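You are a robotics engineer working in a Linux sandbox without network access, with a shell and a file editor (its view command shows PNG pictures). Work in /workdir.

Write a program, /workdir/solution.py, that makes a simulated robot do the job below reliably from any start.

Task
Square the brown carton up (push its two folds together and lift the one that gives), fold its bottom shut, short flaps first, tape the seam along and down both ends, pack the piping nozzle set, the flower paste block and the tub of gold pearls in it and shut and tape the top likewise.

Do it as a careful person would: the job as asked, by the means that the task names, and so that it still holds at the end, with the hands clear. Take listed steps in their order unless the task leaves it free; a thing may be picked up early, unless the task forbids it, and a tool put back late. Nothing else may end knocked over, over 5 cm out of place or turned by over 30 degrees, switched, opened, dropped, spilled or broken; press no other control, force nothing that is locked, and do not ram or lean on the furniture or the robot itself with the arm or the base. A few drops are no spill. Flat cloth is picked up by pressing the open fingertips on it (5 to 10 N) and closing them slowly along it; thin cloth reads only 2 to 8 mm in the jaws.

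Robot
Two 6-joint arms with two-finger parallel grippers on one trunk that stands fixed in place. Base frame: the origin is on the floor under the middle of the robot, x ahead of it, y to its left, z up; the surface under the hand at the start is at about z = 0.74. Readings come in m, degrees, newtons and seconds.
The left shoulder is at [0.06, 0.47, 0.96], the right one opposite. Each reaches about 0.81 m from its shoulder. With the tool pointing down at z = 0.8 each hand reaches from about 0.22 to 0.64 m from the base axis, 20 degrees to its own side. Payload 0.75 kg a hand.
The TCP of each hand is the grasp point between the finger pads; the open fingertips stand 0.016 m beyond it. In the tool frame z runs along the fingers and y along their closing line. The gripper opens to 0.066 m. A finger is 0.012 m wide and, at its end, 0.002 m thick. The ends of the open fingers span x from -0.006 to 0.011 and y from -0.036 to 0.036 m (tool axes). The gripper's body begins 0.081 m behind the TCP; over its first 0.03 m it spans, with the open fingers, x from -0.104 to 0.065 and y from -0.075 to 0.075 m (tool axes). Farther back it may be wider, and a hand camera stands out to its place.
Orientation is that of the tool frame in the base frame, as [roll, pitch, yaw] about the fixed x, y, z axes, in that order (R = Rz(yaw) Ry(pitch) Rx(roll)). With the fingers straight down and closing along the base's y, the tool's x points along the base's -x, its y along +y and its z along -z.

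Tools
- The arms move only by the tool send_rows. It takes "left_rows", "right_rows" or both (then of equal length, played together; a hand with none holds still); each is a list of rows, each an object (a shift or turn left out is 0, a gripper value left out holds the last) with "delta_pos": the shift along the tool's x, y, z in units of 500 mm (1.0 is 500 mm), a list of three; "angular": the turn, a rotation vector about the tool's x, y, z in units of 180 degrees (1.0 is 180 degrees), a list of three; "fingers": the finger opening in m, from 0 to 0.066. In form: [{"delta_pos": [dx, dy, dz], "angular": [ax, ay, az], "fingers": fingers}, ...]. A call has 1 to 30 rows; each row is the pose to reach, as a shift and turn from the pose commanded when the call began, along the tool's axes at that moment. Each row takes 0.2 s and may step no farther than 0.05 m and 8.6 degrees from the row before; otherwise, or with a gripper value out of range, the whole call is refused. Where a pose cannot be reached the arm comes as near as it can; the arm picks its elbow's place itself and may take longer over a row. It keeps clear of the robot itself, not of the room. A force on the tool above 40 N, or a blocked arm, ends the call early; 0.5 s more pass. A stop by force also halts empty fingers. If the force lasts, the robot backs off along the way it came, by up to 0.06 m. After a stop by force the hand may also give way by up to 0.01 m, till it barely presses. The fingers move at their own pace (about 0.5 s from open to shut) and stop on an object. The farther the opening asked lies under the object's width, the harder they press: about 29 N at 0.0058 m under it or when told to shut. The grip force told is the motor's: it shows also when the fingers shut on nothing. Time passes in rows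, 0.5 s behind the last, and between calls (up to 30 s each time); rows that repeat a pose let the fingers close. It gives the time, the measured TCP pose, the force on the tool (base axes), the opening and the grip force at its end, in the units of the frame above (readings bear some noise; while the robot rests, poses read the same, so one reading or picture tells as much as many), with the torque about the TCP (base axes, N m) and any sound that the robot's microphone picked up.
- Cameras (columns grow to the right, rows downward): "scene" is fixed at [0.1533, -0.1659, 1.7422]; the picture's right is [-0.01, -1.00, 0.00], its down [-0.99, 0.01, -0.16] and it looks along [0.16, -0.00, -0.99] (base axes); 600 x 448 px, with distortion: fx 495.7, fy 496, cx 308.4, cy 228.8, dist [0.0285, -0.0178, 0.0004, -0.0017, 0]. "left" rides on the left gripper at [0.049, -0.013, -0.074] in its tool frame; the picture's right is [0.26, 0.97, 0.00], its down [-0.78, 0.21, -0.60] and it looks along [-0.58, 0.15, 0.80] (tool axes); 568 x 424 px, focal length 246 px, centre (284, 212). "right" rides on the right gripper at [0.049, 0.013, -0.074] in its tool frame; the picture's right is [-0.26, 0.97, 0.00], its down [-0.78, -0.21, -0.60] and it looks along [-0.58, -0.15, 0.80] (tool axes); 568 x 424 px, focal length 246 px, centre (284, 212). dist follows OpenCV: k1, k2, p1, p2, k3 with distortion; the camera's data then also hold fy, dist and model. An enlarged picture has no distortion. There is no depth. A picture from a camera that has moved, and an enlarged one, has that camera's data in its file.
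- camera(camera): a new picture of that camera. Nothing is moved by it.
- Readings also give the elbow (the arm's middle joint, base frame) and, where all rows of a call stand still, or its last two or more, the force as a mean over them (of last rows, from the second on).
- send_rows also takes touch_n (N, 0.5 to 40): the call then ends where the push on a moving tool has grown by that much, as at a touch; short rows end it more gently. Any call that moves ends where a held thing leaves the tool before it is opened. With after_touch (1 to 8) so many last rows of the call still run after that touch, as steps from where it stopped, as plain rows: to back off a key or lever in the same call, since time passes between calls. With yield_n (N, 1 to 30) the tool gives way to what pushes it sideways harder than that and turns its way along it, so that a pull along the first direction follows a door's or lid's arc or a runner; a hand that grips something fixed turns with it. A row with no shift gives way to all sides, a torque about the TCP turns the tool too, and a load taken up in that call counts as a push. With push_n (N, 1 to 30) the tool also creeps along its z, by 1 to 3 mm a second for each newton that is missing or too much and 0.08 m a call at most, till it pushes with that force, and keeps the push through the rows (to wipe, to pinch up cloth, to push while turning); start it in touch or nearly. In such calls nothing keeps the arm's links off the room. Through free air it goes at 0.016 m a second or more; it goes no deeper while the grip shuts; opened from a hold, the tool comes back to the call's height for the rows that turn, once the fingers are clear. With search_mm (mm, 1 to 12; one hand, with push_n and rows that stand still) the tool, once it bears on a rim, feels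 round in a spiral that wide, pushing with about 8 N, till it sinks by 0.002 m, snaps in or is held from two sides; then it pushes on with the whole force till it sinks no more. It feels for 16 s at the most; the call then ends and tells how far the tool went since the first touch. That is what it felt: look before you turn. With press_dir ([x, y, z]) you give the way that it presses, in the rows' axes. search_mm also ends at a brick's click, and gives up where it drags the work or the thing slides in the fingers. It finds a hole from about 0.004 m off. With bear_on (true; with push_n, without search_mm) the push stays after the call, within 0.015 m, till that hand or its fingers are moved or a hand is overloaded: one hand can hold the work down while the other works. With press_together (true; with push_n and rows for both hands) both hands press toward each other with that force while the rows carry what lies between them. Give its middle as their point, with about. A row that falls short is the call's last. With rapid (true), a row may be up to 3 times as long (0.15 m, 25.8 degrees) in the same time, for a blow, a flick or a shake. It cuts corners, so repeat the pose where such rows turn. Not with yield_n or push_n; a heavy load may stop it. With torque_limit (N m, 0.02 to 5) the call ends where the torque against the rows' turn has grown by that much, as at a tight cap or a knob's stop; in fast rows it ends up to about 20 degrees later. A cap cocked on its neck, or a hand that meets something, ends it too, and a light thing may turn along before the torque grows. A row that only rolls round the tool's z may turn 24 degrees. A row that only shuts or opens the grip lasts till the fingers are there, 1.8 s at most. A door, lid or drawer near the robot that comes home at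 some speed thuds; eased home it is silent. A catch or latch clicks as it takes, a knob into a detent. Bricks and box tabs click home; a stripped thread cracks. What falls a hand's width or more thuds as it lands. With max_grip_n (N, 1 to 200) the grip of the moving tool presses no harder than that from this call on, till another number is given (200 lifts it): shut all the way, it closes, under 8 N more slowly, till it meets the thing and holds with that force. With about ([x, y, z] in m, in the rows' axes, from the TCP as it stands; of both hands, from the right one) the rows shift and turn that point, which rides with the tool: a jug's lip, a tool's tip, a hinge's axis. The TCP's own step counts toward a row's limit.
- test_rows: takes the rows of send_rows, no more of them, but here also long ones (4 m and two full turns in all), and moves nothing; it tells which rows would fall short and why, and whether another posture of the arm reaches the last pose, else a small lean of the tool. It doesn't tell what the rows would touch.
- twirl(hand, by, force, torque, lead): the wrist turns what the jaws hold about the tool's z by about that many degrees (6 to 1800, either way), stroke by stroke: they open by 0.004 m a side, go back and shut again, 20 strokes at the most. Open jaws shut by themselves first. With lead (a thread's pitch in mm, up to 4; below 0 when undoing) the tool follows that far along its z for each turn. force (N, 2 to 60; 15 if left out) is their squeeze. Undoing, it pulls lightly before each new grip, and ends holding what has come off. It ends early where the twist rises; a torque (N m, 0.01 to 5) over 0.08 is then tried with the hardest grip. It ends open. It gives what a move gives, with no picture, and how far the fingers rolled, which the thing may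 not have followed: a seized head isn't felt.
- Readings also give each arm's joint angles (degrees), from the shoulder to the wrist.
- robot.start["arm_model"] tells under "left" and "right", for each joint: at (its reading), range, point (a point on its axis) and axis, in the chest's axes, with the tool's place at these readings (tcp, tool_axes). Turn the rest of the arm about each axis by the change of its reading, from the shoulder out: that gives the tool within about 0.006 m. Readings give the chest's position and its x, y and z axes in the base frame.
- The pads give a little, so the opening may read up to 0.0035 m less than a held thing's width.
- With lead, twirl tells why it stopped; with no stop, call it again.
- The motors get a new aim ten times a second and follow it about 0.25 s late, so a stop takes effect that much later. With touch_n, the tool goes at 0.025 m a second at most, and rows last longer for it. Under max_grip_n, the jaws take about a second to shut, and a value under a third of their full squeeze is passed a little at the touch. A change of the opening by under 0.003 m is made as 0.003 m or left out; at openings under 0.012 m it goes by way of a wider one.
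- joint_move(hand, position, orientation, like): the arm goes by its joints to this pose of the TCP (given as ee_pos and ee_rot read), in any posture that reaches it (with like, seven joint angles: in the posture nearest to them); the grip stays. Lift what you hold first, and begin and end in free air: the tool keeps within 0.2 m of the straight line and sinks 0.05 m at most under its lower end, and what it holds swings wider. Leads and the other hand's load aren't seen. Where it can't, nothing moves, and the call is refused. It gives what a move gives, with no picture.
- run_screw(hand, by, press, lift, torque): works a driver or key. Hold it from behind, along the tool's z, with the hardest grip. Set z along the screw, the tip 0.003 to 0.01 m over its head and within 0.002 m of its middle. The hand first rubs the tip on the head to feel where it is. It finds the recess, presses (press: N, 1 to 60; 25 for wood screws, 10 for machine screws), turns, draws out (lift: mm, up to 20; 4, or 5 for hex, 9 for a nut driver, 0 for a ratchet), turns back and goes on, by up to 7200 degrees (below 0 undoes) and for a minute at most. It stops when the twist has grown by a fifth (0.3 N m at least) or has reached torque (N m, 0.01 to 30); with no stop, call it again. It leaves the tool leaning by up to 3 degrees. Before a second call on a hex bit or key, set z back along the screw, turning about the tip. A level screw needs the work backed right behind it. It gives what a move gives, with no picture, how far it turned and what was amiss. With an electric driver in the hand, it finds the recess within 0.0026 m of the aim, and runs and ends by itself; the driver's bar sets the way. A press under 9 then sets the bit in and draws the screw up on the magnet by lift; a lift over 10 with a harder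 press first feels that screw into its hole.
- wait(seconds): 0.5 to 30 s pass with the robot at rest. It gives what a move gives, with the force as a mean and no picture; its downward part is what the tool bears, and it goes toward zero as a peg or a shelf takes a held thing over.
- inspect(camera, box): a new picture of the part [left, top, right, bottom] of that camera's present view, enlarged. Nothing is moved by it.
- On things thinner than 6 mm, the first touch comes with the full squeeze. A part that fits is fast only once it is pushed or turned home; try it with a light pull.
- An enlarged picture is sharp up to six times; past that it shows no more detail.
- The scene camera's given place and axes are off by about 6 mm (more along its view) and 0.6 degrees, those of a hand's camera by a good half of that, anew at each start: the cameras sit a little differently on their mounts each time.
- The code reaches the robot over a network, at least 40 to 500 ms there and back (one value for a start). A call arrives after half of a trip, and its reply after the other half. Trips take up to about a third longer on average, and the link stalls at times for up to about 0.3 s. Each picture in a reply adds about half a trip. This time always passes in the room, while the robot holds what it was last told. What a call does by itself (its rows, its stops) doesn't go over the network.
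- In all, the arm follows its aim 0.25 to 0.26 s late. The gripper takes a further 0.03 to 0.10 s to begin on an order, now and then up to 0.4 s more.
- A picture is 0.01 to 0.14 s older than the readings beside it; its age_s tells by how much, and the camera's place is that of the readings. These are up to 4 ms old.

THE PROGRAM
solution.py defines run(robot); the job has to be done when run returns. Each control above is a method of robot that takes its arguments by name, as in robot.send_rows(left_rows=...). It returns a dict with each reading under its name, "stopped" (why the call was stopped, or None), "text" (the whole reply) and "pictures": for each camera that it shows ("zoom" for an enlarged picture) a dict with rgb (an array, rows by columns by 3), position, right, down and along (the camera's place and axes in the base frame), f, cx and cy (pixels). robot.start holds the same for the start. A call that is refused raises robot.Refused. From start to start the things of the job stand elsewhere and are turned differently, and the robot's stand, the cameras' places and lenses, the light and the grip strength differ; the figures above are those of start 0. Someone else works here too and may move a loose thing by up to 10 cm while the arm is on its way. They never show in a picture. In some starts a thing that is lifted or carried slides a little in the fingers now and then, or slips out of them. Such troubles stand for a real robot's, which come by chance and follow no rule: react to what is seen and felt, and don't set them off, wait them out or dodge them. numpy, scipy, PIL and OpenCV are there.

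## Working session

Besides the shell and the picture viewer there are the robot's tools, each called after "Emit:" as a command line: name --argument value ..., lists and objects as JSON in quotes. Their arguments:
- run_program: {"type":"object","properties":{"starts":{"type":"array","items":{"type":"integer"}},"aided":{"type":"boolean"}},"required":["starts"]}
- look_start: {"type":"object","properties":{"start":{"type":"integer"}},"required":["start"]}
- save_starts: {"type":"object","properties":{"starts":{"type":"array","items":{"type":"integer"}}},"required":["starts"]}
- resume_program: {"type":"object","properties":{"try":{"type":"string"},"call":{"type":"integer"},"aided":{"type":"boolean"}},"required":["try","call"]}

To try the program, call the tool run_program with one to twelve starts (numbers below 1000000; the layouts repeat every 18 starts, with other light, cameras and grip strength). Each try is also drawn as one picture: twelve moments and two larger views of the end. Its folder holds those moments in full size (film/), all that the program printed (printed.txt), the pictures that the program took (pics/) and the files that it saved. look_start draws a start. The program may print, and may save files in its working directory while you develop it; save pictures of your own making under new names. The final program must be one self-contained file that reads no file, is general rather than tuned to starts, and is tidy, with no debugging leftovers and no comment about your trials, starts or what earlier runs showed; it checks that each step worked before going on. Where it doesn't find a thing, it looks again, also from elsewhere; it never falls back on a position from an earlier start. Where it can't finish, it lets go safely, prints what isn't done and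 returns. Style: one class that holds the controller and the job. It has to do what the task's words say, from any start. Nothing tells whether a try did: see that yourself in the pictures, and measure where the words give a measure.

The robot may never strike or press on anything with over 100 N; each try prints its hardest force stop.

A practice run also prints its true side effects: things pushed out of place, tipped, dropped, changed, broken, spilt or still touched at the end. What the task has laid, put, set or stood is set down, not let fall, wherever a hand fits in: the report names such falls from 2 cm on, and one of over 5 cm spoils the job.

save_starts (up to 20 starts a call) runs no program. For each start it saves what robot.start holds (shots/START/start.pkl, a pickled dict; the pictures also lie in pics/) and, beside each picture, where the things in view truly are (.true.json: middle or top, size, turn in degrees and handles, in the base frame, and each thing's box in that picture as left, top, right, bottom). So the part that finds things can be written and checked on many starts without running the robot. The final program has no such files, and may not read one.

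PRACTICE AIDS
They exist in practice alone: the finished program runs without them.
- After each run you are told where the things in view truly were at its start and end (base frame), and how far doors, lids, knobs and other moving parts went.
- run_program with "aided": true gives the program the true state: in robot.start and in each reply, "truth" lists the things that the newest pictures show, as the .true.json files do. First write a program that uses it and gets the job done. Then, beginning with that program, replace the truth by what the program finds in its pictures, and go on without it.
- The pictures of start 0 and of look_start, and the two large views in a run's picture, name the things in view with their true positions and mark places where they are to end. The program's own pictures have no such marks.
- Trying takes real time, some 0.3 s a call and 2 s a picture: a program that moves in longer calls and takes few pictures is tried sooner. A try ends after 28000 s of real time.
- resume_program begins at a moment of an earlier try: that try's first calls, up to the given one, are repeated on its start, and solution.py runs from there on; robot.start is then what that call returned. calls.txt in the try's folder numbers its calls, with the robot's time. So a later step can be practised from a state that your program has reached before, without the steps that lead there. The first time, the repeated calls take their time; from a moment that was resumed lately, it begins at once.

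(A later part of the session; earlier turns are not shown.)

```bash
cd /workdir && cat src/d_survey.py src/e_items.py src/f_square.py
```

```text
    # ------------------------------------------------------------ survey

    def find_flat(self, corrected=True):
        """The flat carton as (x, y, bearing) of its front wall, and the picture that shows it best."""
        middle, turn = best_rectangle(self.look() if corrected else self.snap("scene"), TABLE + 0.01, 0.36, 0.25, range(15, 150, 3))
        middle = middle + TABLE * Z
        view = self.look("scene", middle, 0.23) if corrected else self.snap_close(middle, 0.23)
        flat, _, share = fit_outline(view, flat_shape, np.r_[(middle + 0.075 * heading(turn))[:2], turn], vec(0.02, 0.02, 5), (25, 8, 3))
        if share < 0.3:
            raise Setback("the flat carton is not seen")
        return flat, view

    def calibrate(self):
        """Learns the offsets of joints and cameras by looking at the flat carton from several sides."""
        flat, view = self.find_flat(corrected=False)
        middle, shots = vec(*flat[:2], TABLE + 0.005) - 0.075 * heading(flat[2]), [(view, "scene", None)]
        for h in HANDS:
            for angles in SURVEY:
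                self.go(**{h: looking_at(h, middle, *angles)}, by_joints=True, rest=1)
                self.trim[h] = self.trim[h] + 0.4 * (self.model[h] - self.joints(h))
                shots.append((self.snap(h), h, self.read_joints(h)))
            self.rest(h)
        again = fit_outline(self.snap_close(middle, 0.23), flat_shape, flat, vec(0.02, 0.02, 5), (8, 3))
        if again[2] < 0.3 or (np.abs(again[0] - flat) > (0.002, 0.002, 0.7)).any():
            raise Setback("the carton was moved during the survey")
        errors, flat, shares = solve_errors(shots, flat)
        self.shares = shares
        if min(np.sum(np.array(shares[k:k + 4]) > 0.2) for k in (1, 5)) < 3:
            raise Setback("the survey's pictures do not agree")
        for h in HANDS:
            self.model[h] = self.model[h] + errors[h][:6] - self.errors[h][:6]
            self.want[h] = Goal(*forward(h, self.model[h])[:2])
        self.errors = errors
        return flat

    def find_tube(self, guess):
        """The carton on its front wall, flat or opened: x, y and bearing of that wall, and the shear."""
        view = self.look("scene", vec(*guess[:2], TABLE + 0.05) - 0.04 * heading(guess[2]), 0.26)
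        fits = [fit_outline(view, lying_shape, rough_place(view, lying_shape, np.r_[guess[:3], shear], range(-24, 25, 6)),
                            vec(0.02, 0.02, 5, 20), (20, 8, 3), 2.5) for shear in (10, 45, 87)]
        tube, _, self.share = max(fits, key=lambda fit: fit[2])
        if self.share < 0.45 or tube[3] < 15:
            return np.r_[self.find_flat()[0], 2]
        return tube

    def find_carton(self, guess):
        """The standing carton, near where it is expected and with its flaps about as they are believed to be."""
        box, self.share = fit_carton(self.look("scene", guess.centre, 0.22), guess)
        if self.share < 0.4:
            raise Setback("the carton is not seen")
        return box

    def confirm(self, shape, place):
        """With the hands near it, makes sure that the carton has not been moved from this place (x, y, bearing)."""
        view, spread = self.look("scene", np.vstack(shape(place)).mean(0), 0.23), vec(0.02, 0.02, 5)
        here = fit_outline(view, shape, place, spread / 8, (4,), 2.5)[2]
        other, _, there = fit_outline(view, shape, rough_place(view, shape, place, range(-24, 25, 6)), spread, (20, 8, 3), 2.5)
        self.note_confirm(other - place, here, there)
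        self.expect(there < here + 0.15 or (np.abs(other - place) < (0.012, 0.012, 6)).all(), "the carton has been moved")

    def confirm_carton(self):
        self.confirm(lambda x: self.box.moved(x).blocks(), np.r_[self.box.centre[:2], bearing(self.box.u)])

    def seek(self, name):
        """Finds a thing anywhere: in the scene's picture, else with a hand's camera from several places."""
        hand, low, high, turns, sights = WHERE[name]
        place, likeness = find_pattern(self.look(), name, low, high, turns)
        if name != LEAFLET:
            view = self.look("scene", vec(*place[:2], TABLE + 0.04), 0.2 if name == GUN else 0.09)
            place, likeness = find_pattern(view, name, place[:2] - 0.03, place[:2] + 0.03, turns)
        for sight in sights:
            if likeness > SURE[name]:
                break
            self.go(**{hand: looking_at(hand, *sight)}, by_joints=True, rest=1)
            place, likeness = find_pattern(self.look(hand), name, low, high, turns)
        self.note_found("seek", name, place, likeness)
        self.expect(likeness > SURE[name], f"the {name} is not seen")
        self.places[name] = place

    def hover(self, hand, name, above):
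        """Takes the hand over a thing, where above(place) is its goal, till its camera shows the thing there."""
        for _ in range(4):
            before = self.places[name]
            self.go(**{hand: above(before)}, by_joints=True, rest=1)
            self.settle(hand)
            place, likeness = find_pattern(self.look(hand), name, before[:2] - 0.11, before[:2] + 0.11, WHERE[name][3])
            self.note_found("hover", name, place, likeness)
            if likeness < SURE[name]:
                self.go(**{hand: shifted(self.want[hand], 0.08 * Z)})
                self.rest(hand)
                self.seek(name)
                place = self.places[name]
            self.places[name] = place
            if likeness > SURE[name] and np.linalg.norm((place - before)[:2]) < 0.02 and (name == TUB or abs(wrap(place[2] - before[2], 180)) < 15):
                return place
            if likeness < SURE[name] and np.linalg.norm((place - before)[:2]) < 0.008:
                self.go(**{hand: above(place)}, by_joints=True, rest=1)
                return place
        raise Setback(f"the {name} does not stay in its place")

    # ------------------------------------------------------------ the three things

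    def check_item(self, name):
        self.check_grip("left", ITEMS[name][1] - 0.007, ITEMS[name][1] + 0.005, f"the {name}")

    def pick(self, name, grasp):
        """Takes a thing up, a little way; grasp(place) is the hand's goal on it. Returns that goal."""
        def above(place):
            hold = grasp(place)
            return shifted(hold, 0.03 * Z - 0.05 * hold.R[:, 2])

        hold = grasp(self.hover("left", name, above))
        self.go(left=[shifted(hold, 0.03 * Z), hold], step=0.012)
        self.grip("left", 0.0)
        self.check_item(name)
        self.load["left"], hold = (ITEMS[name][3], ZERO), hold._replace(fingers=None)
        self.way_down = [{"left": shifted(hold, up * Z)} for up in (0.2, 0.02, 0)]
        self.go(left=shifted(hold, 0.02 * Z), step=0.007, rest=2)
        self.check_item(name)
        return hold

    def release(self, name):
        self.check_item(name)
        self.load["left"], self.way_down = (0.0, ZERO), None
        self.grip("left", OPEN)

    def park(self, name):
        """Sets a thing aside on a free place, its length along y."""
        def grasp_at(point, along, lean, tilt=0):
            return Goal(point, axes(-Z, along) @ spin(Y, lean) @ spin(X, tilt), OPEN)

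        def grasps(place):
            ways = [heading(place[2] + a) for a in range(0, 360, 30 if name == TUB else 180)]
            options = []
            for along, lean, tilt, raised in product(ways, (0, 12, -12, 25, -25, 35, -35, 43, -43), (0, 7, -7, 12, -12), (0, 0.005)):
                hold = grasp_at(vec(*place[:2], height + raised), along, lean, tilt)
                if workable("left", hold, 0.008):
                    for way in (Y, -Y):
                        down = grasp_at(vec(*free, height + raised), way, lean)._replace(fingers=None)
                        roll = inverse("left", *hold[:2])[5], inverse("left", *down[:2])[5]
                        if workable("left", down):
                            options.append((abs(lean) / 12 + abs(tilt) / 4 + raised / 0.004 + abs(roll[0] - roll[1]) / 2 + abs(roll[0]) / 4, hold, down))
            if not options:
                raise Setback(f"the {name} is out of reach")
            return min(options, key=lambda o: o[0])[1:]

        height, others = TABLE + ITEMS[name][2] - 0.002, [self.places[other][:2] for other in ITEMS if other != name]
        free = max(self.parking, key=lambda spot: min(0.085, *(np.linalg.norm(spot - other) for other in others)))
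        hold = self.pick(name, lambda place: grasps(place)[0])
        down = grasps(self.places[name])[1]
        self.go(left=shifted(hold, 0.08 * Z), step=0.02)
        self.go(left=shifted(down, 0.08 * Z), by_joints=True, step=0.025)
        self.go(left=shifted(down, 0.02 * Z), step=0.02)
        self.go(left=shifted(down, -0.002 * Z), step=0.008)
        self.release(name)
        self.places[name] = np.r_[free, 90]
        self.go(left=shifted(down, 0.1 * Z))

    def pack(self, name, side):
        """Sets a thing down in the carton: in the middle (side 0), or towards one end, tilted to keep the gripper off that wall."""
        _, width, height, _ = ITEMS[name]
        grasp = Goal(vec(-0.012 * abs(side), 0, height - 0.002), axes(-Z, X) @ spin(Y, -22))

        def hand(foot, R, fingers=None):
            return Goal(foot + R @ grasp.p, R @ grasp.R, fingers)

        def on_table(place):
            return hand(vec(*place[:2], TABLE), spin(Z, 90 if name == TUB else place[2] % 180), OPEN)

        def handy(place):
            return workable("left", on_table(place)) and (name == TUB or abs(place[2] % 180 - 90) < 40)

        def checked(place):
            self.expect(handy(place), f"the {name} lies awkwardly")
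            return on_table(place)

        def inside(up, share):
            R, edge = spin(box.v, 24 * side * share) @ axes(Z, box.v), side * width / 2
            pivot = box.at(0.062 * side * share - edge, -0.018 if side else -0.03, up - LONG_HINGE + CARD)
            return hand(pivot + R @ (edge * Y), R)

        if not handy(self.places[name]):
            self.park(name)
        box = self.view_carton("left")
        hold = self.pick(name, checked)
        self.go(left=shifted(hold, 0.2 * Z), step=0.02)
        self.confirm_carton()
        self.check_item(name)
        way_in = [shifted(inside(0.2, 0), 0.01 * box.v), inside(0.12, 0), inside(0.07, 0.1), inside(0.035, 0.65), inside(0.012, 1)]
        self.go(left=way_in[0], step=0.025, rest=1)
        self.settle("left")
        self.go(left=way_in[1:], step=0.012, turn=4, rest=1)
        self.go(left=inside(-0.001, 1), step=0.005)
        self.release(name)
        self.go(left=way_in[::-1], step=0.018)

    # ------------------------------------------------------------ squaring up

    def press_on_flat(self, hand, flat, spot, up=0.0, force=0.0):
        """Shut fingertips on a spot of the flat carton, leaning no more than the arm's reach asks."""
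        u = heading(flat[2])
        point = vec(*flat[:2], TABLE + 0.008 + up) + spot[0] * u + spot[1] * np.cross(u, Z)
        way = outward(hand, point)
        tilt = np.degrees(np.arcsin(np.clip((np.linalg.norm(level(point - shoulder(hand))) - 0.5) / 0.22, 0, 0.67)))
        return tip_goal(point, leaning(-way, tilt, SIDE[hand] * np.cross(way, Z)), 0.0, -force * Z)

    def slide_flat(self, flat, target):
        """Draws the flat carton to the target under the fingertips; with one hand if the other cannot reach it."""
        spots = {}
        for h, along in (("left", 0.07), ("right", -0.18)):
            for across in (0, 0.045, -0.045, 0.09, -0.09):
                if h not in spots and all(workable(h, self.press_on_flat(h, x, (along, across)), reach=0.565) for x in (flat, target)):
                    spots[h] = along, across
        if len(spots) < 2:
            spots, target = {"right": (-0.075, 0.0)}, np.r_[flat[:2] + 0.08 * unit(target[:2] - flat[:2]), flat[2]]

        def presses(x, up, force):
            return {h: self.press_on_flat(h, x, spot, up, force) for h, spot in spots.items()}

        start, end = (x[:2] - 0.075 * heading(x[2])[:2] for x in (flat, target))
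        way = []
        for k in np.linspace(0, 1, 7)[1:]:
            turn = flat[2] + (target[2] - flat[2]) * k * k
            way.append(presses(np.r_[start + (end - start) * min(1, 1.5 * k) + 0.075 * heading(turn)[:2], turn], 0, 6))
        self.go(**presses(flat, 0.1, 0), by_joints=True)
        self.confirm(flat_shape, flat[:3])
        self.go(**presses(flat, 0.015, 0))
        self.go(**presses(flat, 0, 6), step=0.008)
        self.go_through(way, step=0.012, turn=4)
        self.go_through([presses(target, 0.005, 0), presses(target, 0.1, 0)])

    def square(self, lying):
        """Pushes the two folds together, lifts the right one, and bends the tube on so that it springs back square."""
        u, shear = heading(lying[2]), lying[3]
        v, left_fold = np.cross(u, Z), vec(*lying[:2], TABLE) + HALF_LENGTH * u

        def stop(push, gap=0.004, up=0.0, down=6.0):
            return tip_goal(left_fold + gap * u + up * Z, leaning(u, 42, -v), 0.0, -push * u - down * Z, TIP + 0.002 * Y)

        def lifter(angle, force=ZERO, gap=0.0, up=0.0):
            fold = left_fold + 2 * HALF_WIDTH * (sind(angle) * Z - cosd(angle) * u) - 2 * HALF_LENGTH * u
            below = np.interp(angle, (15, 70), (-0.002, 0.007))
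            return tip_goal(fold - (CARD * sind(angle) + gap) * u + (up - below) * Z, leaning(-u, 13, -v), OPEN, force, TIP - OPEN / 2 * Y)

        def pushing(angle, push, down=3.0):
            diagonal = unit((HALF_LENGTH + HALF_WIDTH * cosd(angle)) * u - HALF_WIDTH * sind(angle) * Z)
            return {"left": stop(push, down=down), "right": lifter(angle, push * diagonal, up=floor)}

        self.go(stop(0, 0.008, 0.1, 0), lifter(shear, gap=0.012, up=0.1), by_joints=True)
        self.go(stop(0, 0.008, 0.05, 0), lifter(shear, gap=0.012, up=0.04))
        self.confirm(lambda x: lying_shape(np.r_[x, shear]), lying[:3])
        self.go(stop(0, 0.008, 0.012, 0), lifter(shear, gap=0.012, up=0.005), step=0.02)
        floor = 0.0
        if shear < 8:
            self.go(stop(0, 0.008), lifter(0, -4 * Z, 0.012, -0.002), step=0.006, rest=1)
            floor = self.tip("right")[2] - TABLE
        else:
            self.go(stop(0, 0.008), step=0.006)
        left_fold = left_fold + ((self.tip("left") - left_fold) @ u - 0.004) * u
        self.go(right=lifter(shear, gap=0.012, up=floor), step=0.004)
        self.settle("right", within=0.0015)
        self.go(right=lifter(shear, gap=-0.006, up=floor), step=0.004)
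        if shear < 8:
            self.go(**pushing(shear, 6, 6), step=0.005, firm=True)
            span = np.linalg.norm(self.tip("left") - self.tip("right"))
            for push in (14, 20, 24):
                self.go_through([pushing(10, 8, 5), pushing(10, push, 5), pushing(14, push), pushing(20, 9), pushing(35, 7)],
                                step=0.008, firm=True)
                self.show(push, span)
                if span - np.linalg.norm(self.tip("left") - self.tip("right")) > 0.009:
                    break
            else:
                self.go(**pushing(shear, 5), step=0.01)
                self.go(stop(0, 0.02, 0.005, 0), lifter(shear, gap=0.015))
                raise Setback("the fold did not give")
        self.go_through([pushing(angle, 4) for angle in np.linspace(max(45, shear + 8), 102, 7)], step=0.014, firm=True)
        self.go(right=lifter(104, u - 4 * Z), left=stop(0, down=0), step=0.01)
        self.go(left=[stop(0, 0.03, 0.03, 0), stop(0, 0.12, 0.16, 0)], step=0.02)
        self.go(right=[lifter(angle, 0.5 * u - 4 * Z) for angle in (112, 120, 128)] + [lifter(136, -6 * Z)], step=0.012)
        self.call("wait", seconds=12)
        self.go(right=[lifter(angle, gap=up / 2, up=up) for angle, up in ((125, 0.004), (110, 0.008), (95, 0.015), (85, 0.04), (85, 0.08))], step=0.015)

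    def stand_up(self, lying, box):
        """Pinches the roof's near flap, lets the tube hang from it, and stands it on its far end."""
        u, shear = heading(lying[2]), lying[3]
        v = np.cross(u, Z)
        hinge = vec(*lying[:2], TABLE + 1.5 * CARD) + 2 * HALF_WIDTH * (sind(shear) * Z - cosd(shear) * u) - LONG_HINGE * v + 0.02 * u

        def hand(point, u, slope, fingers=None):
            return Goal(point, axes((np.cross(u, Z) * sind(slope) - Z * cosd(slope)) * cosd(22) - u * sind(22), u), fingers)

        self.go(left=hand(hinge - 0.11 * v + 0.05 * Z, u, 50, OPEN), by_joints=True)
        self.confirm(lambda x: lying_shape(np.r_[x, shear]), lying[:3])
        self.go(left=[hand(hinge - 0.1 * v + 0.012 * Z, u, 50), hand(hinge - 0.05 * v + 0.004 * Z, u, 50)], step=0.015)
        self.go(left=hand(hinge + 0.055 * (Z * cosd(55) - v * sind(55)), u, 55, 0.0), step=0.008, rest=3)
        self.check_pinch("left")
        down = box.on_flap(BACK, 0, 0.055, 0.02)
        self.go(left=[hand(vec(max(0.31, hinge[0]), hinge[1], 1.0), u, 38), hand(vec(max(0.345, hinge[0] + 0.03), hinge[1], 1.05), u, 20),
                      hand(down + 0.06 * Z, box.u, -8)], step=0.018, turn=5)
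        self.go(left=[hand(down + 0.02 * Z, box.u, -8), hand(down - 0.002 * Z, box.u, -4)], step=0.01)
        self.check_pinch("left")
        self.let_go("left")

    def square_up(self):
        """Brings the flat carton within easy reach, opens it, and stands it with its bottom end up."""
        self.rest(*HANDS)
        target = vec(max(0.325, self.depth() - 0.273), max(-0.04, self.places[GUN][1] + 0.37), 90)
        if self.box is not None:
            box, share = fit_carton(self.look("scene", self.box.centre, 0.22), self.box)
            if share > 0.75:
                self.box = box
                return
        self.tube = self.find_tube(self.tube)
        for _ in range(3):
            if self.tube[3] > 8 or (np.abs(self.tube[:3] - target) < (0.025, 0.025, 8)).all():
                break
            self.slide_flat(self.tube[:3], target)
            self.rest(*HANDS)
            self.tube = np.r_[self.find_flat()[0], 2]
        if self.tube[3] < 78:
            self.square(self.tube)
            self.rest(*HANDS)
            self.tube = self.find_tube(self.tube)
            self.expect(self.tube[3] > 72, "the carton does not stay open")
        self.mark("tube")
        self.box = self.spot("bottom")
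        self.stand_up(self.tube, self.box)
        self.view_carton("left")
```

```bash
cd /workdir && cat src/g_flaps.py src/h_tape.py
```

```text
    # ------------------------------------------------------------ the flaps

    def check_pinch(self, hand):
        self.check_grip(hand, 0.0008, 0.012, "the flap")

    def pinch_pose(self, box, pinch, angle, radius=0.056, fingers=None):
        """A hand astride a flap that stands at this angle."""
        out, side = box.hinge(pinch.flap)[1], box.v if pinch.flap == LEFT else box.u
        R = axes((out * sind(angle) - Z * cosd(angle)) * cosd(pinch.lean) - side * sind(pinch.lean), np.sign(pinch.lean) * side)
        return Goal(box.on_flap(pinch.flap, angle, radius, pinch.along + (radius - 0.056) * tand(pinch.lean)), R, fingers)

    def pinch(self, *pinches):
        def hands(radius, fingers):
            return {pinch.hand: self.pinch_pose(self.box, pinch, self.box.flaps[pinch.flap], radius, fingers) for pinch in pinches}

        self.go(**hands(0.135, 0.055), by_joints=True)
        self.confirm_carton()
        self.go(**hands(0.056, None), step=0.02)
        self.move(**hands(0.056, 0.0), rest=3)
        for pinch in pinches:
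            self.check_pinch(pinch.hand)

    def let_go(self, *hands):
        """Opens pinches and draws the hands off the flaps."""
        self.move(**{h: self.want[h]._replace(fingers=0.045) for h in hands}, rest=3)
        self.go(**{h: shifted(self.want[h], -0.075 * self.want[h].R[:, 2]) for h in hands}, step=0.025)

    def view_carton(self, *hands):
        """Takes these hands out of the view, each to its own side of the carton, and finds the carton anew."""
        self.go(**{h: Goal(vec(0.26 if h == "left" else 0.34, self.box.centre[1] + 0.29 * SIDE[h], 1.07), axes(-Z, -X - SIDE[h] * Y))
                   for h in hands}, by_joints=True)
        self.box = self.find_carton(self.box)
        return self.box

    def start_fold(self):
        """Bends the left short flap in by a pinch, which keeps the limp tube from shearing."""
        box = self.view_carton(*HANDS)
        self.pinch(BEND_LEFT)
        self.go(right=[self.pinch_pose(box, BEND_LEFT, angle) for angle in (15, 30, 45, 55)], step=0.012, turn=5, rest=2)
        self.go(right=[self.pinch_pose(box, BEND_LEFT, angle) for angle in (40, 22)], step=0.015)
        self.let_go("right")
        self.box = box.folded(LEFT, 22)

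    def press_flap(self, hand, box, flap, end, finger):
        """Pushes a flap down as fast as it follows, while the other hand keeps the carton in its place.
        finger(angle, off) is the pushing hand's goal. Returns the carton and the angle reached."""
        holder = "left" if hand == "right" else "right"
        (hinge, out), held, angle = box.hinge(flap), self.pose(holder)[0], box.flaps[flap]
        self.go(**{hand: [finger(angle, 0.02), finger(angle, 0.006)]}, step=0.015)
        angles = []
        while True:
            drift, lead = level(self.pose(holder)[0] - held), self.want[hand].p - self.pose(hand)[0]
            arm = self.tip(hand) - hinge - drift
            radius = max(0.01, np.hypot(arm @ out, arm[2]))
            angles.append(90 + wrap(np.degrees(np.arctan2(-arm @ out, arm[2]) + np.arcsin(0.0045 / radius)) - 90))
            self.trace(angles[-1], radius, drift @ out, lead)
            if angles[-1] > end - 1 or np.linalg.norm(lead) > 0.02 and angles[-1] < max(angles[:-2], default=-90) + 4 or len(angles) > 20:
                return box._replace(centre=box.centre + drift), angles[-1]
            goal = finger(min(angles[-1] + 16, end + 3), 0.0045)
            self.go(**{hand: shifted(goal, 0.5 * drift + lead * min(1.0, 0.045 / (np.linalg.norm(lead) + 1e-9))),
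                       holder: shifted(self.want[holder], -0.5 * drift)}, step=0.012)

    def fold_short(self, flap):
        """While the other hand holds a long flap, pokes a short flap well past shut, so that it stays down."""
        hand, holder = ("left", "right") if flap == LEFT else ("right", "left")
        box = self.view_carton(hand)
        s, out, holding = -SIDE[hand], box.hinge(flap)[1], self.want[holder]

        def poke(angle, off):
            radius, along, tilt, lean = (np.interp(angle, (30, 75, 115, 150), column) for column in (
                (0.06, 0.058, 0.048, 0.043), (0.048, 0.04, 0.025, 0.025), (18, 20, 10, -3), (32, 18, 14, 14)))
            R = axes(-Z - out * tand(tilt) + s * box.v * tand(lean), -s * box.v)
            return tip_goal(box.on_flap(flap, angle, radius, s * along, off), R, 0.0)

        self.go(**{hand: shifted(poke(box.flaps[flap], 0.03), 0.04 * Z)}, by_joints=True)
        angle = self.press_flap(hand, box, flap, 152, poke)[1]
        self.box = box.folded(flap, 0.62 * angle - 2)
        self.call("wait", seconds=15)
        self.go(**{hand: [poke(angle - 30, 0.0045), poke(80, 0.006), shifted(poke(80, 0.006), 0.08 * Z)], holder: holding}, step=0.02)
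        self.check_pinch(holder)

    def fold_long(self):
        """The right hand pushes the front flap down and holds it, the left the back flap; it stays astride the seam."""
        def pusher(flap, R, radius, along):
            finger = TIP + 0.0335 * Y * np.sign(R[:, 1] @ box.v)
            return lambda angle, off: tip_goal(box.on_flap(flap, angle, radius, along, off), R, OPEN, at=finger)

        box = self.view_carton("right")
        front = pusher(FRONT, axes(-Z + box.v * tand(17) + box.u * tand(12), box.u), 0.06, -0.02)
        self.go(right=shifted(front(box.flaps[FRONT], 0.03), 0.05 * Z), by_joints=True)
        box, angle = self.press_flap("right", box, FRONT, 90, front)
        if angle < 80:
            self.box = box._replace(flaps=(max(0.0, 0.6 * angle - 9), 70, 0, 70))
            raise Setback("the front flap does not go down")
        self.grip("left", OPEN)
        box, angle = self.press_flap("left", box, BACK, 90, pusher(BACK, axes(-Z - box.u * tand(30), box.u), 0.047, 0.05))
        if angle < 80:
            raise Setback("the back flap does not go down")
        self.go(right=[shifted(Goal(*self.pose("right")), by) for by in (0.05 * Z - 0.01 * box.v, 0.12 * (Z - box.u) - 0.05 * box.v)])
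        self.box = box._replace(flaps=(90,) * 4)

    def shut(self):
        """Folds the upper flaps in, the short ones first; the left hand stays on them."""
        self.view_carton(*HANDS)
        left_open = self.box.flaps[LEFT] < 75
        if left_open:
            self.pinch(HOLD_FRONT)
            self.fold_short(LEFT)
            self.view_carton("left")
        self.pinch(HOLD_BACK)
        if left_open:
            self.let_go("right")
        if self.box.flaps[RIGHT] < 75:
            self.fold_short(RIGHT)
        self.fold_long()
        self.view_carton("right")
        self.go(left=self.hold_down(self.box, False)._replace(p=self.pose("left")[0]), step=0.01)

    # ------------------------------------------------------------ the tape

    def take_handle(self, slant):
        """Grips the handle of the gun. Returns the hand's goal on it."""
        gun = self.hover("right", GUN, lambda place: shifted(gun_grasp(place, slant), 0.1 * Z)._replace(fingers=OPEN))
        hold = gun_grasp(gun, slant)
        self.go(right=[shifted(hold, 0.045 * Z)._replace(fingers=0.05), hold], step=0.015)
        self.grip("right", 0.0)
        self.check_handle()
        if self.home is None:
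            self.home = gun
        return hold

    def check_handle(self):
        self.check_grip("right", 0.017, 0.029, "the tape gun's handle")

    def leave_handle(self, place):
        self.load["right"], self.way_down, self.places[GUN] = (0.0, ZERO), None, place
        self.grip("right", OPEN)
        self.go(right=Goal(self.want["right"].p + 0.1 * Z, self.want["right"].R))

    def drag_gun(self, to):
        """Slides the gun over the table by its handle."""
        self.take_handle(None)
        gun = self.places[GUN]
        self.go(right=[gun_grasp(gun + k * (to - gun), None) for k in (0.25, 0.5, 0.75, 1)], step=0.012, turn=4, rest=1)
        self.check_handle()
        self.leave_handle(to)

    def ready_gun(self):
        """Sees to it that the gun lies clear of the carton's place and where the hand can lift it."""
        gun = self.places[GUN]
        to = vec(np.clip(gun[0], 0.455, 0.55), np.clip(gun[1], -0.58, -0.42), 0)
        while True:
            to[2] = bearing(outward("right", vec(*to[:2], 0))) + 22
            if leaflet_gap(self.places[LEAFLET], vec(*to[:2], GUN_LEVEL) + GUN_BODY @ spin(Z, to[2]).T) > 0.015:
                break
            to[1] -= 0.01
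        if np.linalg.norm((to - gun)[:2]) > 0.015 or not -7 < gun[2] - to[2] < 20:
            self.drag_gun(to)

    def return_gun(self):
        """Leaves the gun where it was first taken."""
        for _ in range(3):
            off = self.hover("right", GUN, lambda place: shifted(gun_grasp(place, None), 0.1 * Z)._replace(fingers=OPEN)) - self.home
            if np.linalg.norm(off[:2]) < 0.015 and abs(off[2]) < 8:
                return
            self.drag_gun(self.home)
        raise Setback("the tape gun does not get back to its place")

    def take_gun(self):
        """Lifts the gun. Returns its place and axes in the tool's."""
        self.ready_gun()
        hold, gun = self.take_handle(35), self.places[GUN]
        held = hold.R.T @ (vec(*gun[:2], GUN_LEVEL) - hold.p), hold.R.T @ spin(Z, gun[2])
        self.load["right"] = (GUN_WEIGHT, held[0] + held[1] @ GUN_MASS)
        self.way_down = [{"right": shifted(hold, by)} for by in (0.24 * Z - 0.04 * X, 0.03 * Z, -0.004 * Z)]
        self.go(right=shifted(hold, 0.025 * Z), step=0.008, rest=2)
        self.check_handle()
        self.go(**self.way_down[0], step=0.02)
        self.check_handle()
        return held

    def gauge_gun(self, held):
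        """How the gun sits in the jaws now."""
        view, (p, R) = self.look("right"), self.pose("right")
        place, turn, likeness = fit_held(view, p + R @ held[0], R @ held[1])
        self.note_gun(held, (R.T @ (place - p), R.T @ turn), likeness)
        return (R.T @ (place - p), R.T @ turn) if likeness > 1.5 else held

    def put_gun(self, held):
        def over(held, up):
            R = spin(Z, gun[2]) @ held[1].T
            return Goal(vec(*gun[:2], GUN_LEVEL + up) - R @ held[0], R)

        gun = self.places[GUN]
        self.go(right=shifted(over(held, 0.22), -0.04 * X), by_joints=True)
        self.go(right=over(held, 0.07), step=0.02)
        down = over(self.gauge_gun(held), 0)
        self.go(right=[shifted(down, 0.02 * Z), down, down._replace(force=-GUN_WEIGHT * Z, at=self.load["right"][1])], step=0.009, rest=1)
        self.want["right"] = down
        self.leave_handle(gun)

    def bear(self, hand, goal, most=0.014):
        """Presses with the goal's force. Returns how far beyond the goal the surface was found."""
        way, beyond = unit(goal.force), 0.0
        for _ in range(3):
            self.go(**{hand: shifted(goal, beyond * way)}, step=0.006, rest=1)
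            found = np.clip((self.tip(hand) - goal.p - goal.R @ goal.at) @ way, -most, most)
            if abs(found - beyond) < 0.002:
                break
            beyond = found
        return found

    def hold_down(self, box, beside):
        """The left hand's press on the shut flaps: astride the seam, or beside it on the back flap."""
        if beside:
            return tip_goal(box.at(0.05, 0.056, 0.0545), axes(-Z - box.v * tand(38) - box.u * tand(20), box.u), 0.0, -14 * Z)
        return tip_goal(box.at(0.05, 0, 0.0545), axes(-Z - box.u * tand(30), box.u), OPEN, -14 * Z)

    def run_tape(self, box, held):
        """Rolls tape up the right wall, along the seam and down the left wall, and cuts it there.
        Returns how the gun sits in the jaws."""
        def roller(along, up, tilt, push=0.0, press=0.0):
            nose, back = box.u * sind(tilt) - Z * cosd(tilt), -box.u * cosd(tilt) - Z * sind(tilt)
            R = np.column_stack([nose, back, np.cross(nose, back)]) @ held[1].T
            return tip_goal(box.at(along, 0, up), R, None, push * box.u - press * Z, held[0] + held[1] @ ROLLER)

        def place():
            return (self.tip("right") - box.centre) @ np.column_stack([box.u, Z])

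        wall, top = HALF_LENGTH + CARD + 0.011, LONG_HINGE + CARD + 0.011
        self.go(right=roller(-0.14, 0.09, 22), by_joints=True, turn=6)
        self.go(right=roller(-wall - 0.02, 0.03, 28), step=0.015)
        self.check_handle()
        held = self.gauge_gun(held)
        self.go(right=roller(-wall - 0.015, 0.006, 28), step=0.015, rest=1)
        self.settle("right")
        self.heard = ""
        first = -wall + self.bear("right", roller(-wall, 0.006, 28, 5.5))
        self.gunshow("wall %.0f" % (first * 1e3), box, held)
        self.go(right=roller(first, top - 0.018, 29, 6), step=0.006)
        climbing = place()[0]
        for up in np.arange(top - 0.008, top + 0.045, 0.006):
            self.go(right=roller(first, up, 30, 6), step=0.006)
            self.gunshow("up", box, held)
            if place()[0] > climbing + 0.011:
                break
        along, top = place()
        self.expect(along > climbing + 0.011, "the roller does not get over the edge")
        self.go(right=[roller(along + 0.002, top, 29, 3), roller(along + 0.004, top - 0.006, 26, 2.5, 8)], step=0.006, rest=1)
        self.gunshow("top %.0f" % (top * 1e3), box, held)
        self.expect(place()[1] > LONG_HINGE - 0.004, "the roller slid off the edge")
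        along = max(-0.04, place()[0] + 0.008)
        self.go(right=roller(along, place()[1], 10, 2, 8.5), step=0.008)
        self.go(right=roller(along, place()[1], 10, 0, 8.5))
        beside = self.hold_down(box, True)
        self.go(left=[Goal(self.want["left"].p + 0.02 * Z, self.want["left"].R), shifted(beside._replace(force=ZERO), 0.025 * Z)], step=0.02)
        self.go(left=beside, step=0.01)
        self.gunshow("mid", box, held)
        for along, tilt in ((0.005, 0), (0.04, -9), (0.075, -16), (0.097, -20)):
            self.go(right=roller(along, place()[1], tilt, 2, 8), step=0.009)
        self.gunshow("on", box, held)
        self.go(right=[roller(0.097, place()[1], -25, 0, 3), roller(0.097, place()[1], -52, 0, 3)], turn=5)
        self.gunshow("end", box, held)
        top = place()[1]
        self.go(right=roller(wall, top, -54, 1, 2), step=0.007)
        for along in np.arange(wall + 0.008, wall + 0.05, 0.007):
            self.go(right=roller(along, top - 0.018, -55), step=0.007)
            self.gunshow("over", box, held)
            if place()[1] < top - 0.011:
                break
        self.go(right=roller(along + 0.003, top - 0.028, -55), step=0.007)
        last = wall - self.bear("right", roller(wall, top - 0.028, -55, -5.5), 0.025)
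        self.gunshow("last %.0f" % (last * 1e3), box, held)
        self.go(right=roller(last, top - 0.056, -55, -5.5), step=0.007)
        self.gunshow("down", box, held)
        down, self.heard = place()[1] < top - 0.03, ""
        for tilt in (-44, -36, -28):
            self.go(right=roller(last, top - 0.056, tilt, -5), turn=3)
            if "snap" in self.heard:
                break
        self.gunshow("cut", box, held)
        cut = "snap" in self.heard
        self.go(right=[roller(0.145, 0.01, -30), roller(0.15, 0.1, -25), roller(0.05, 0.15, -15), roller(-0.1, 0.15, 5)], step=0.022)
        self.expect(down and cut, "the tape was not laid down the far end and cut")
        return held

    def tape_seam(self):
        self.put_gun(self.run_tape(self.box, self.take_gun()))

    def seal(self):
        """Shuts the carton's upper end and tapes it."""
        self.attempt(self.shut)
        self.mark("shut")
        self.attempt(self.tape_seam, hands=["right"])
        p, R = self.pose("left")
        self.go(left=[Goal(p + 0.03 * Z, R), Goal(p + 0.08 * Z + 0.03 * self.box.v, R)])
        self.view_carton(*HANDS)
```

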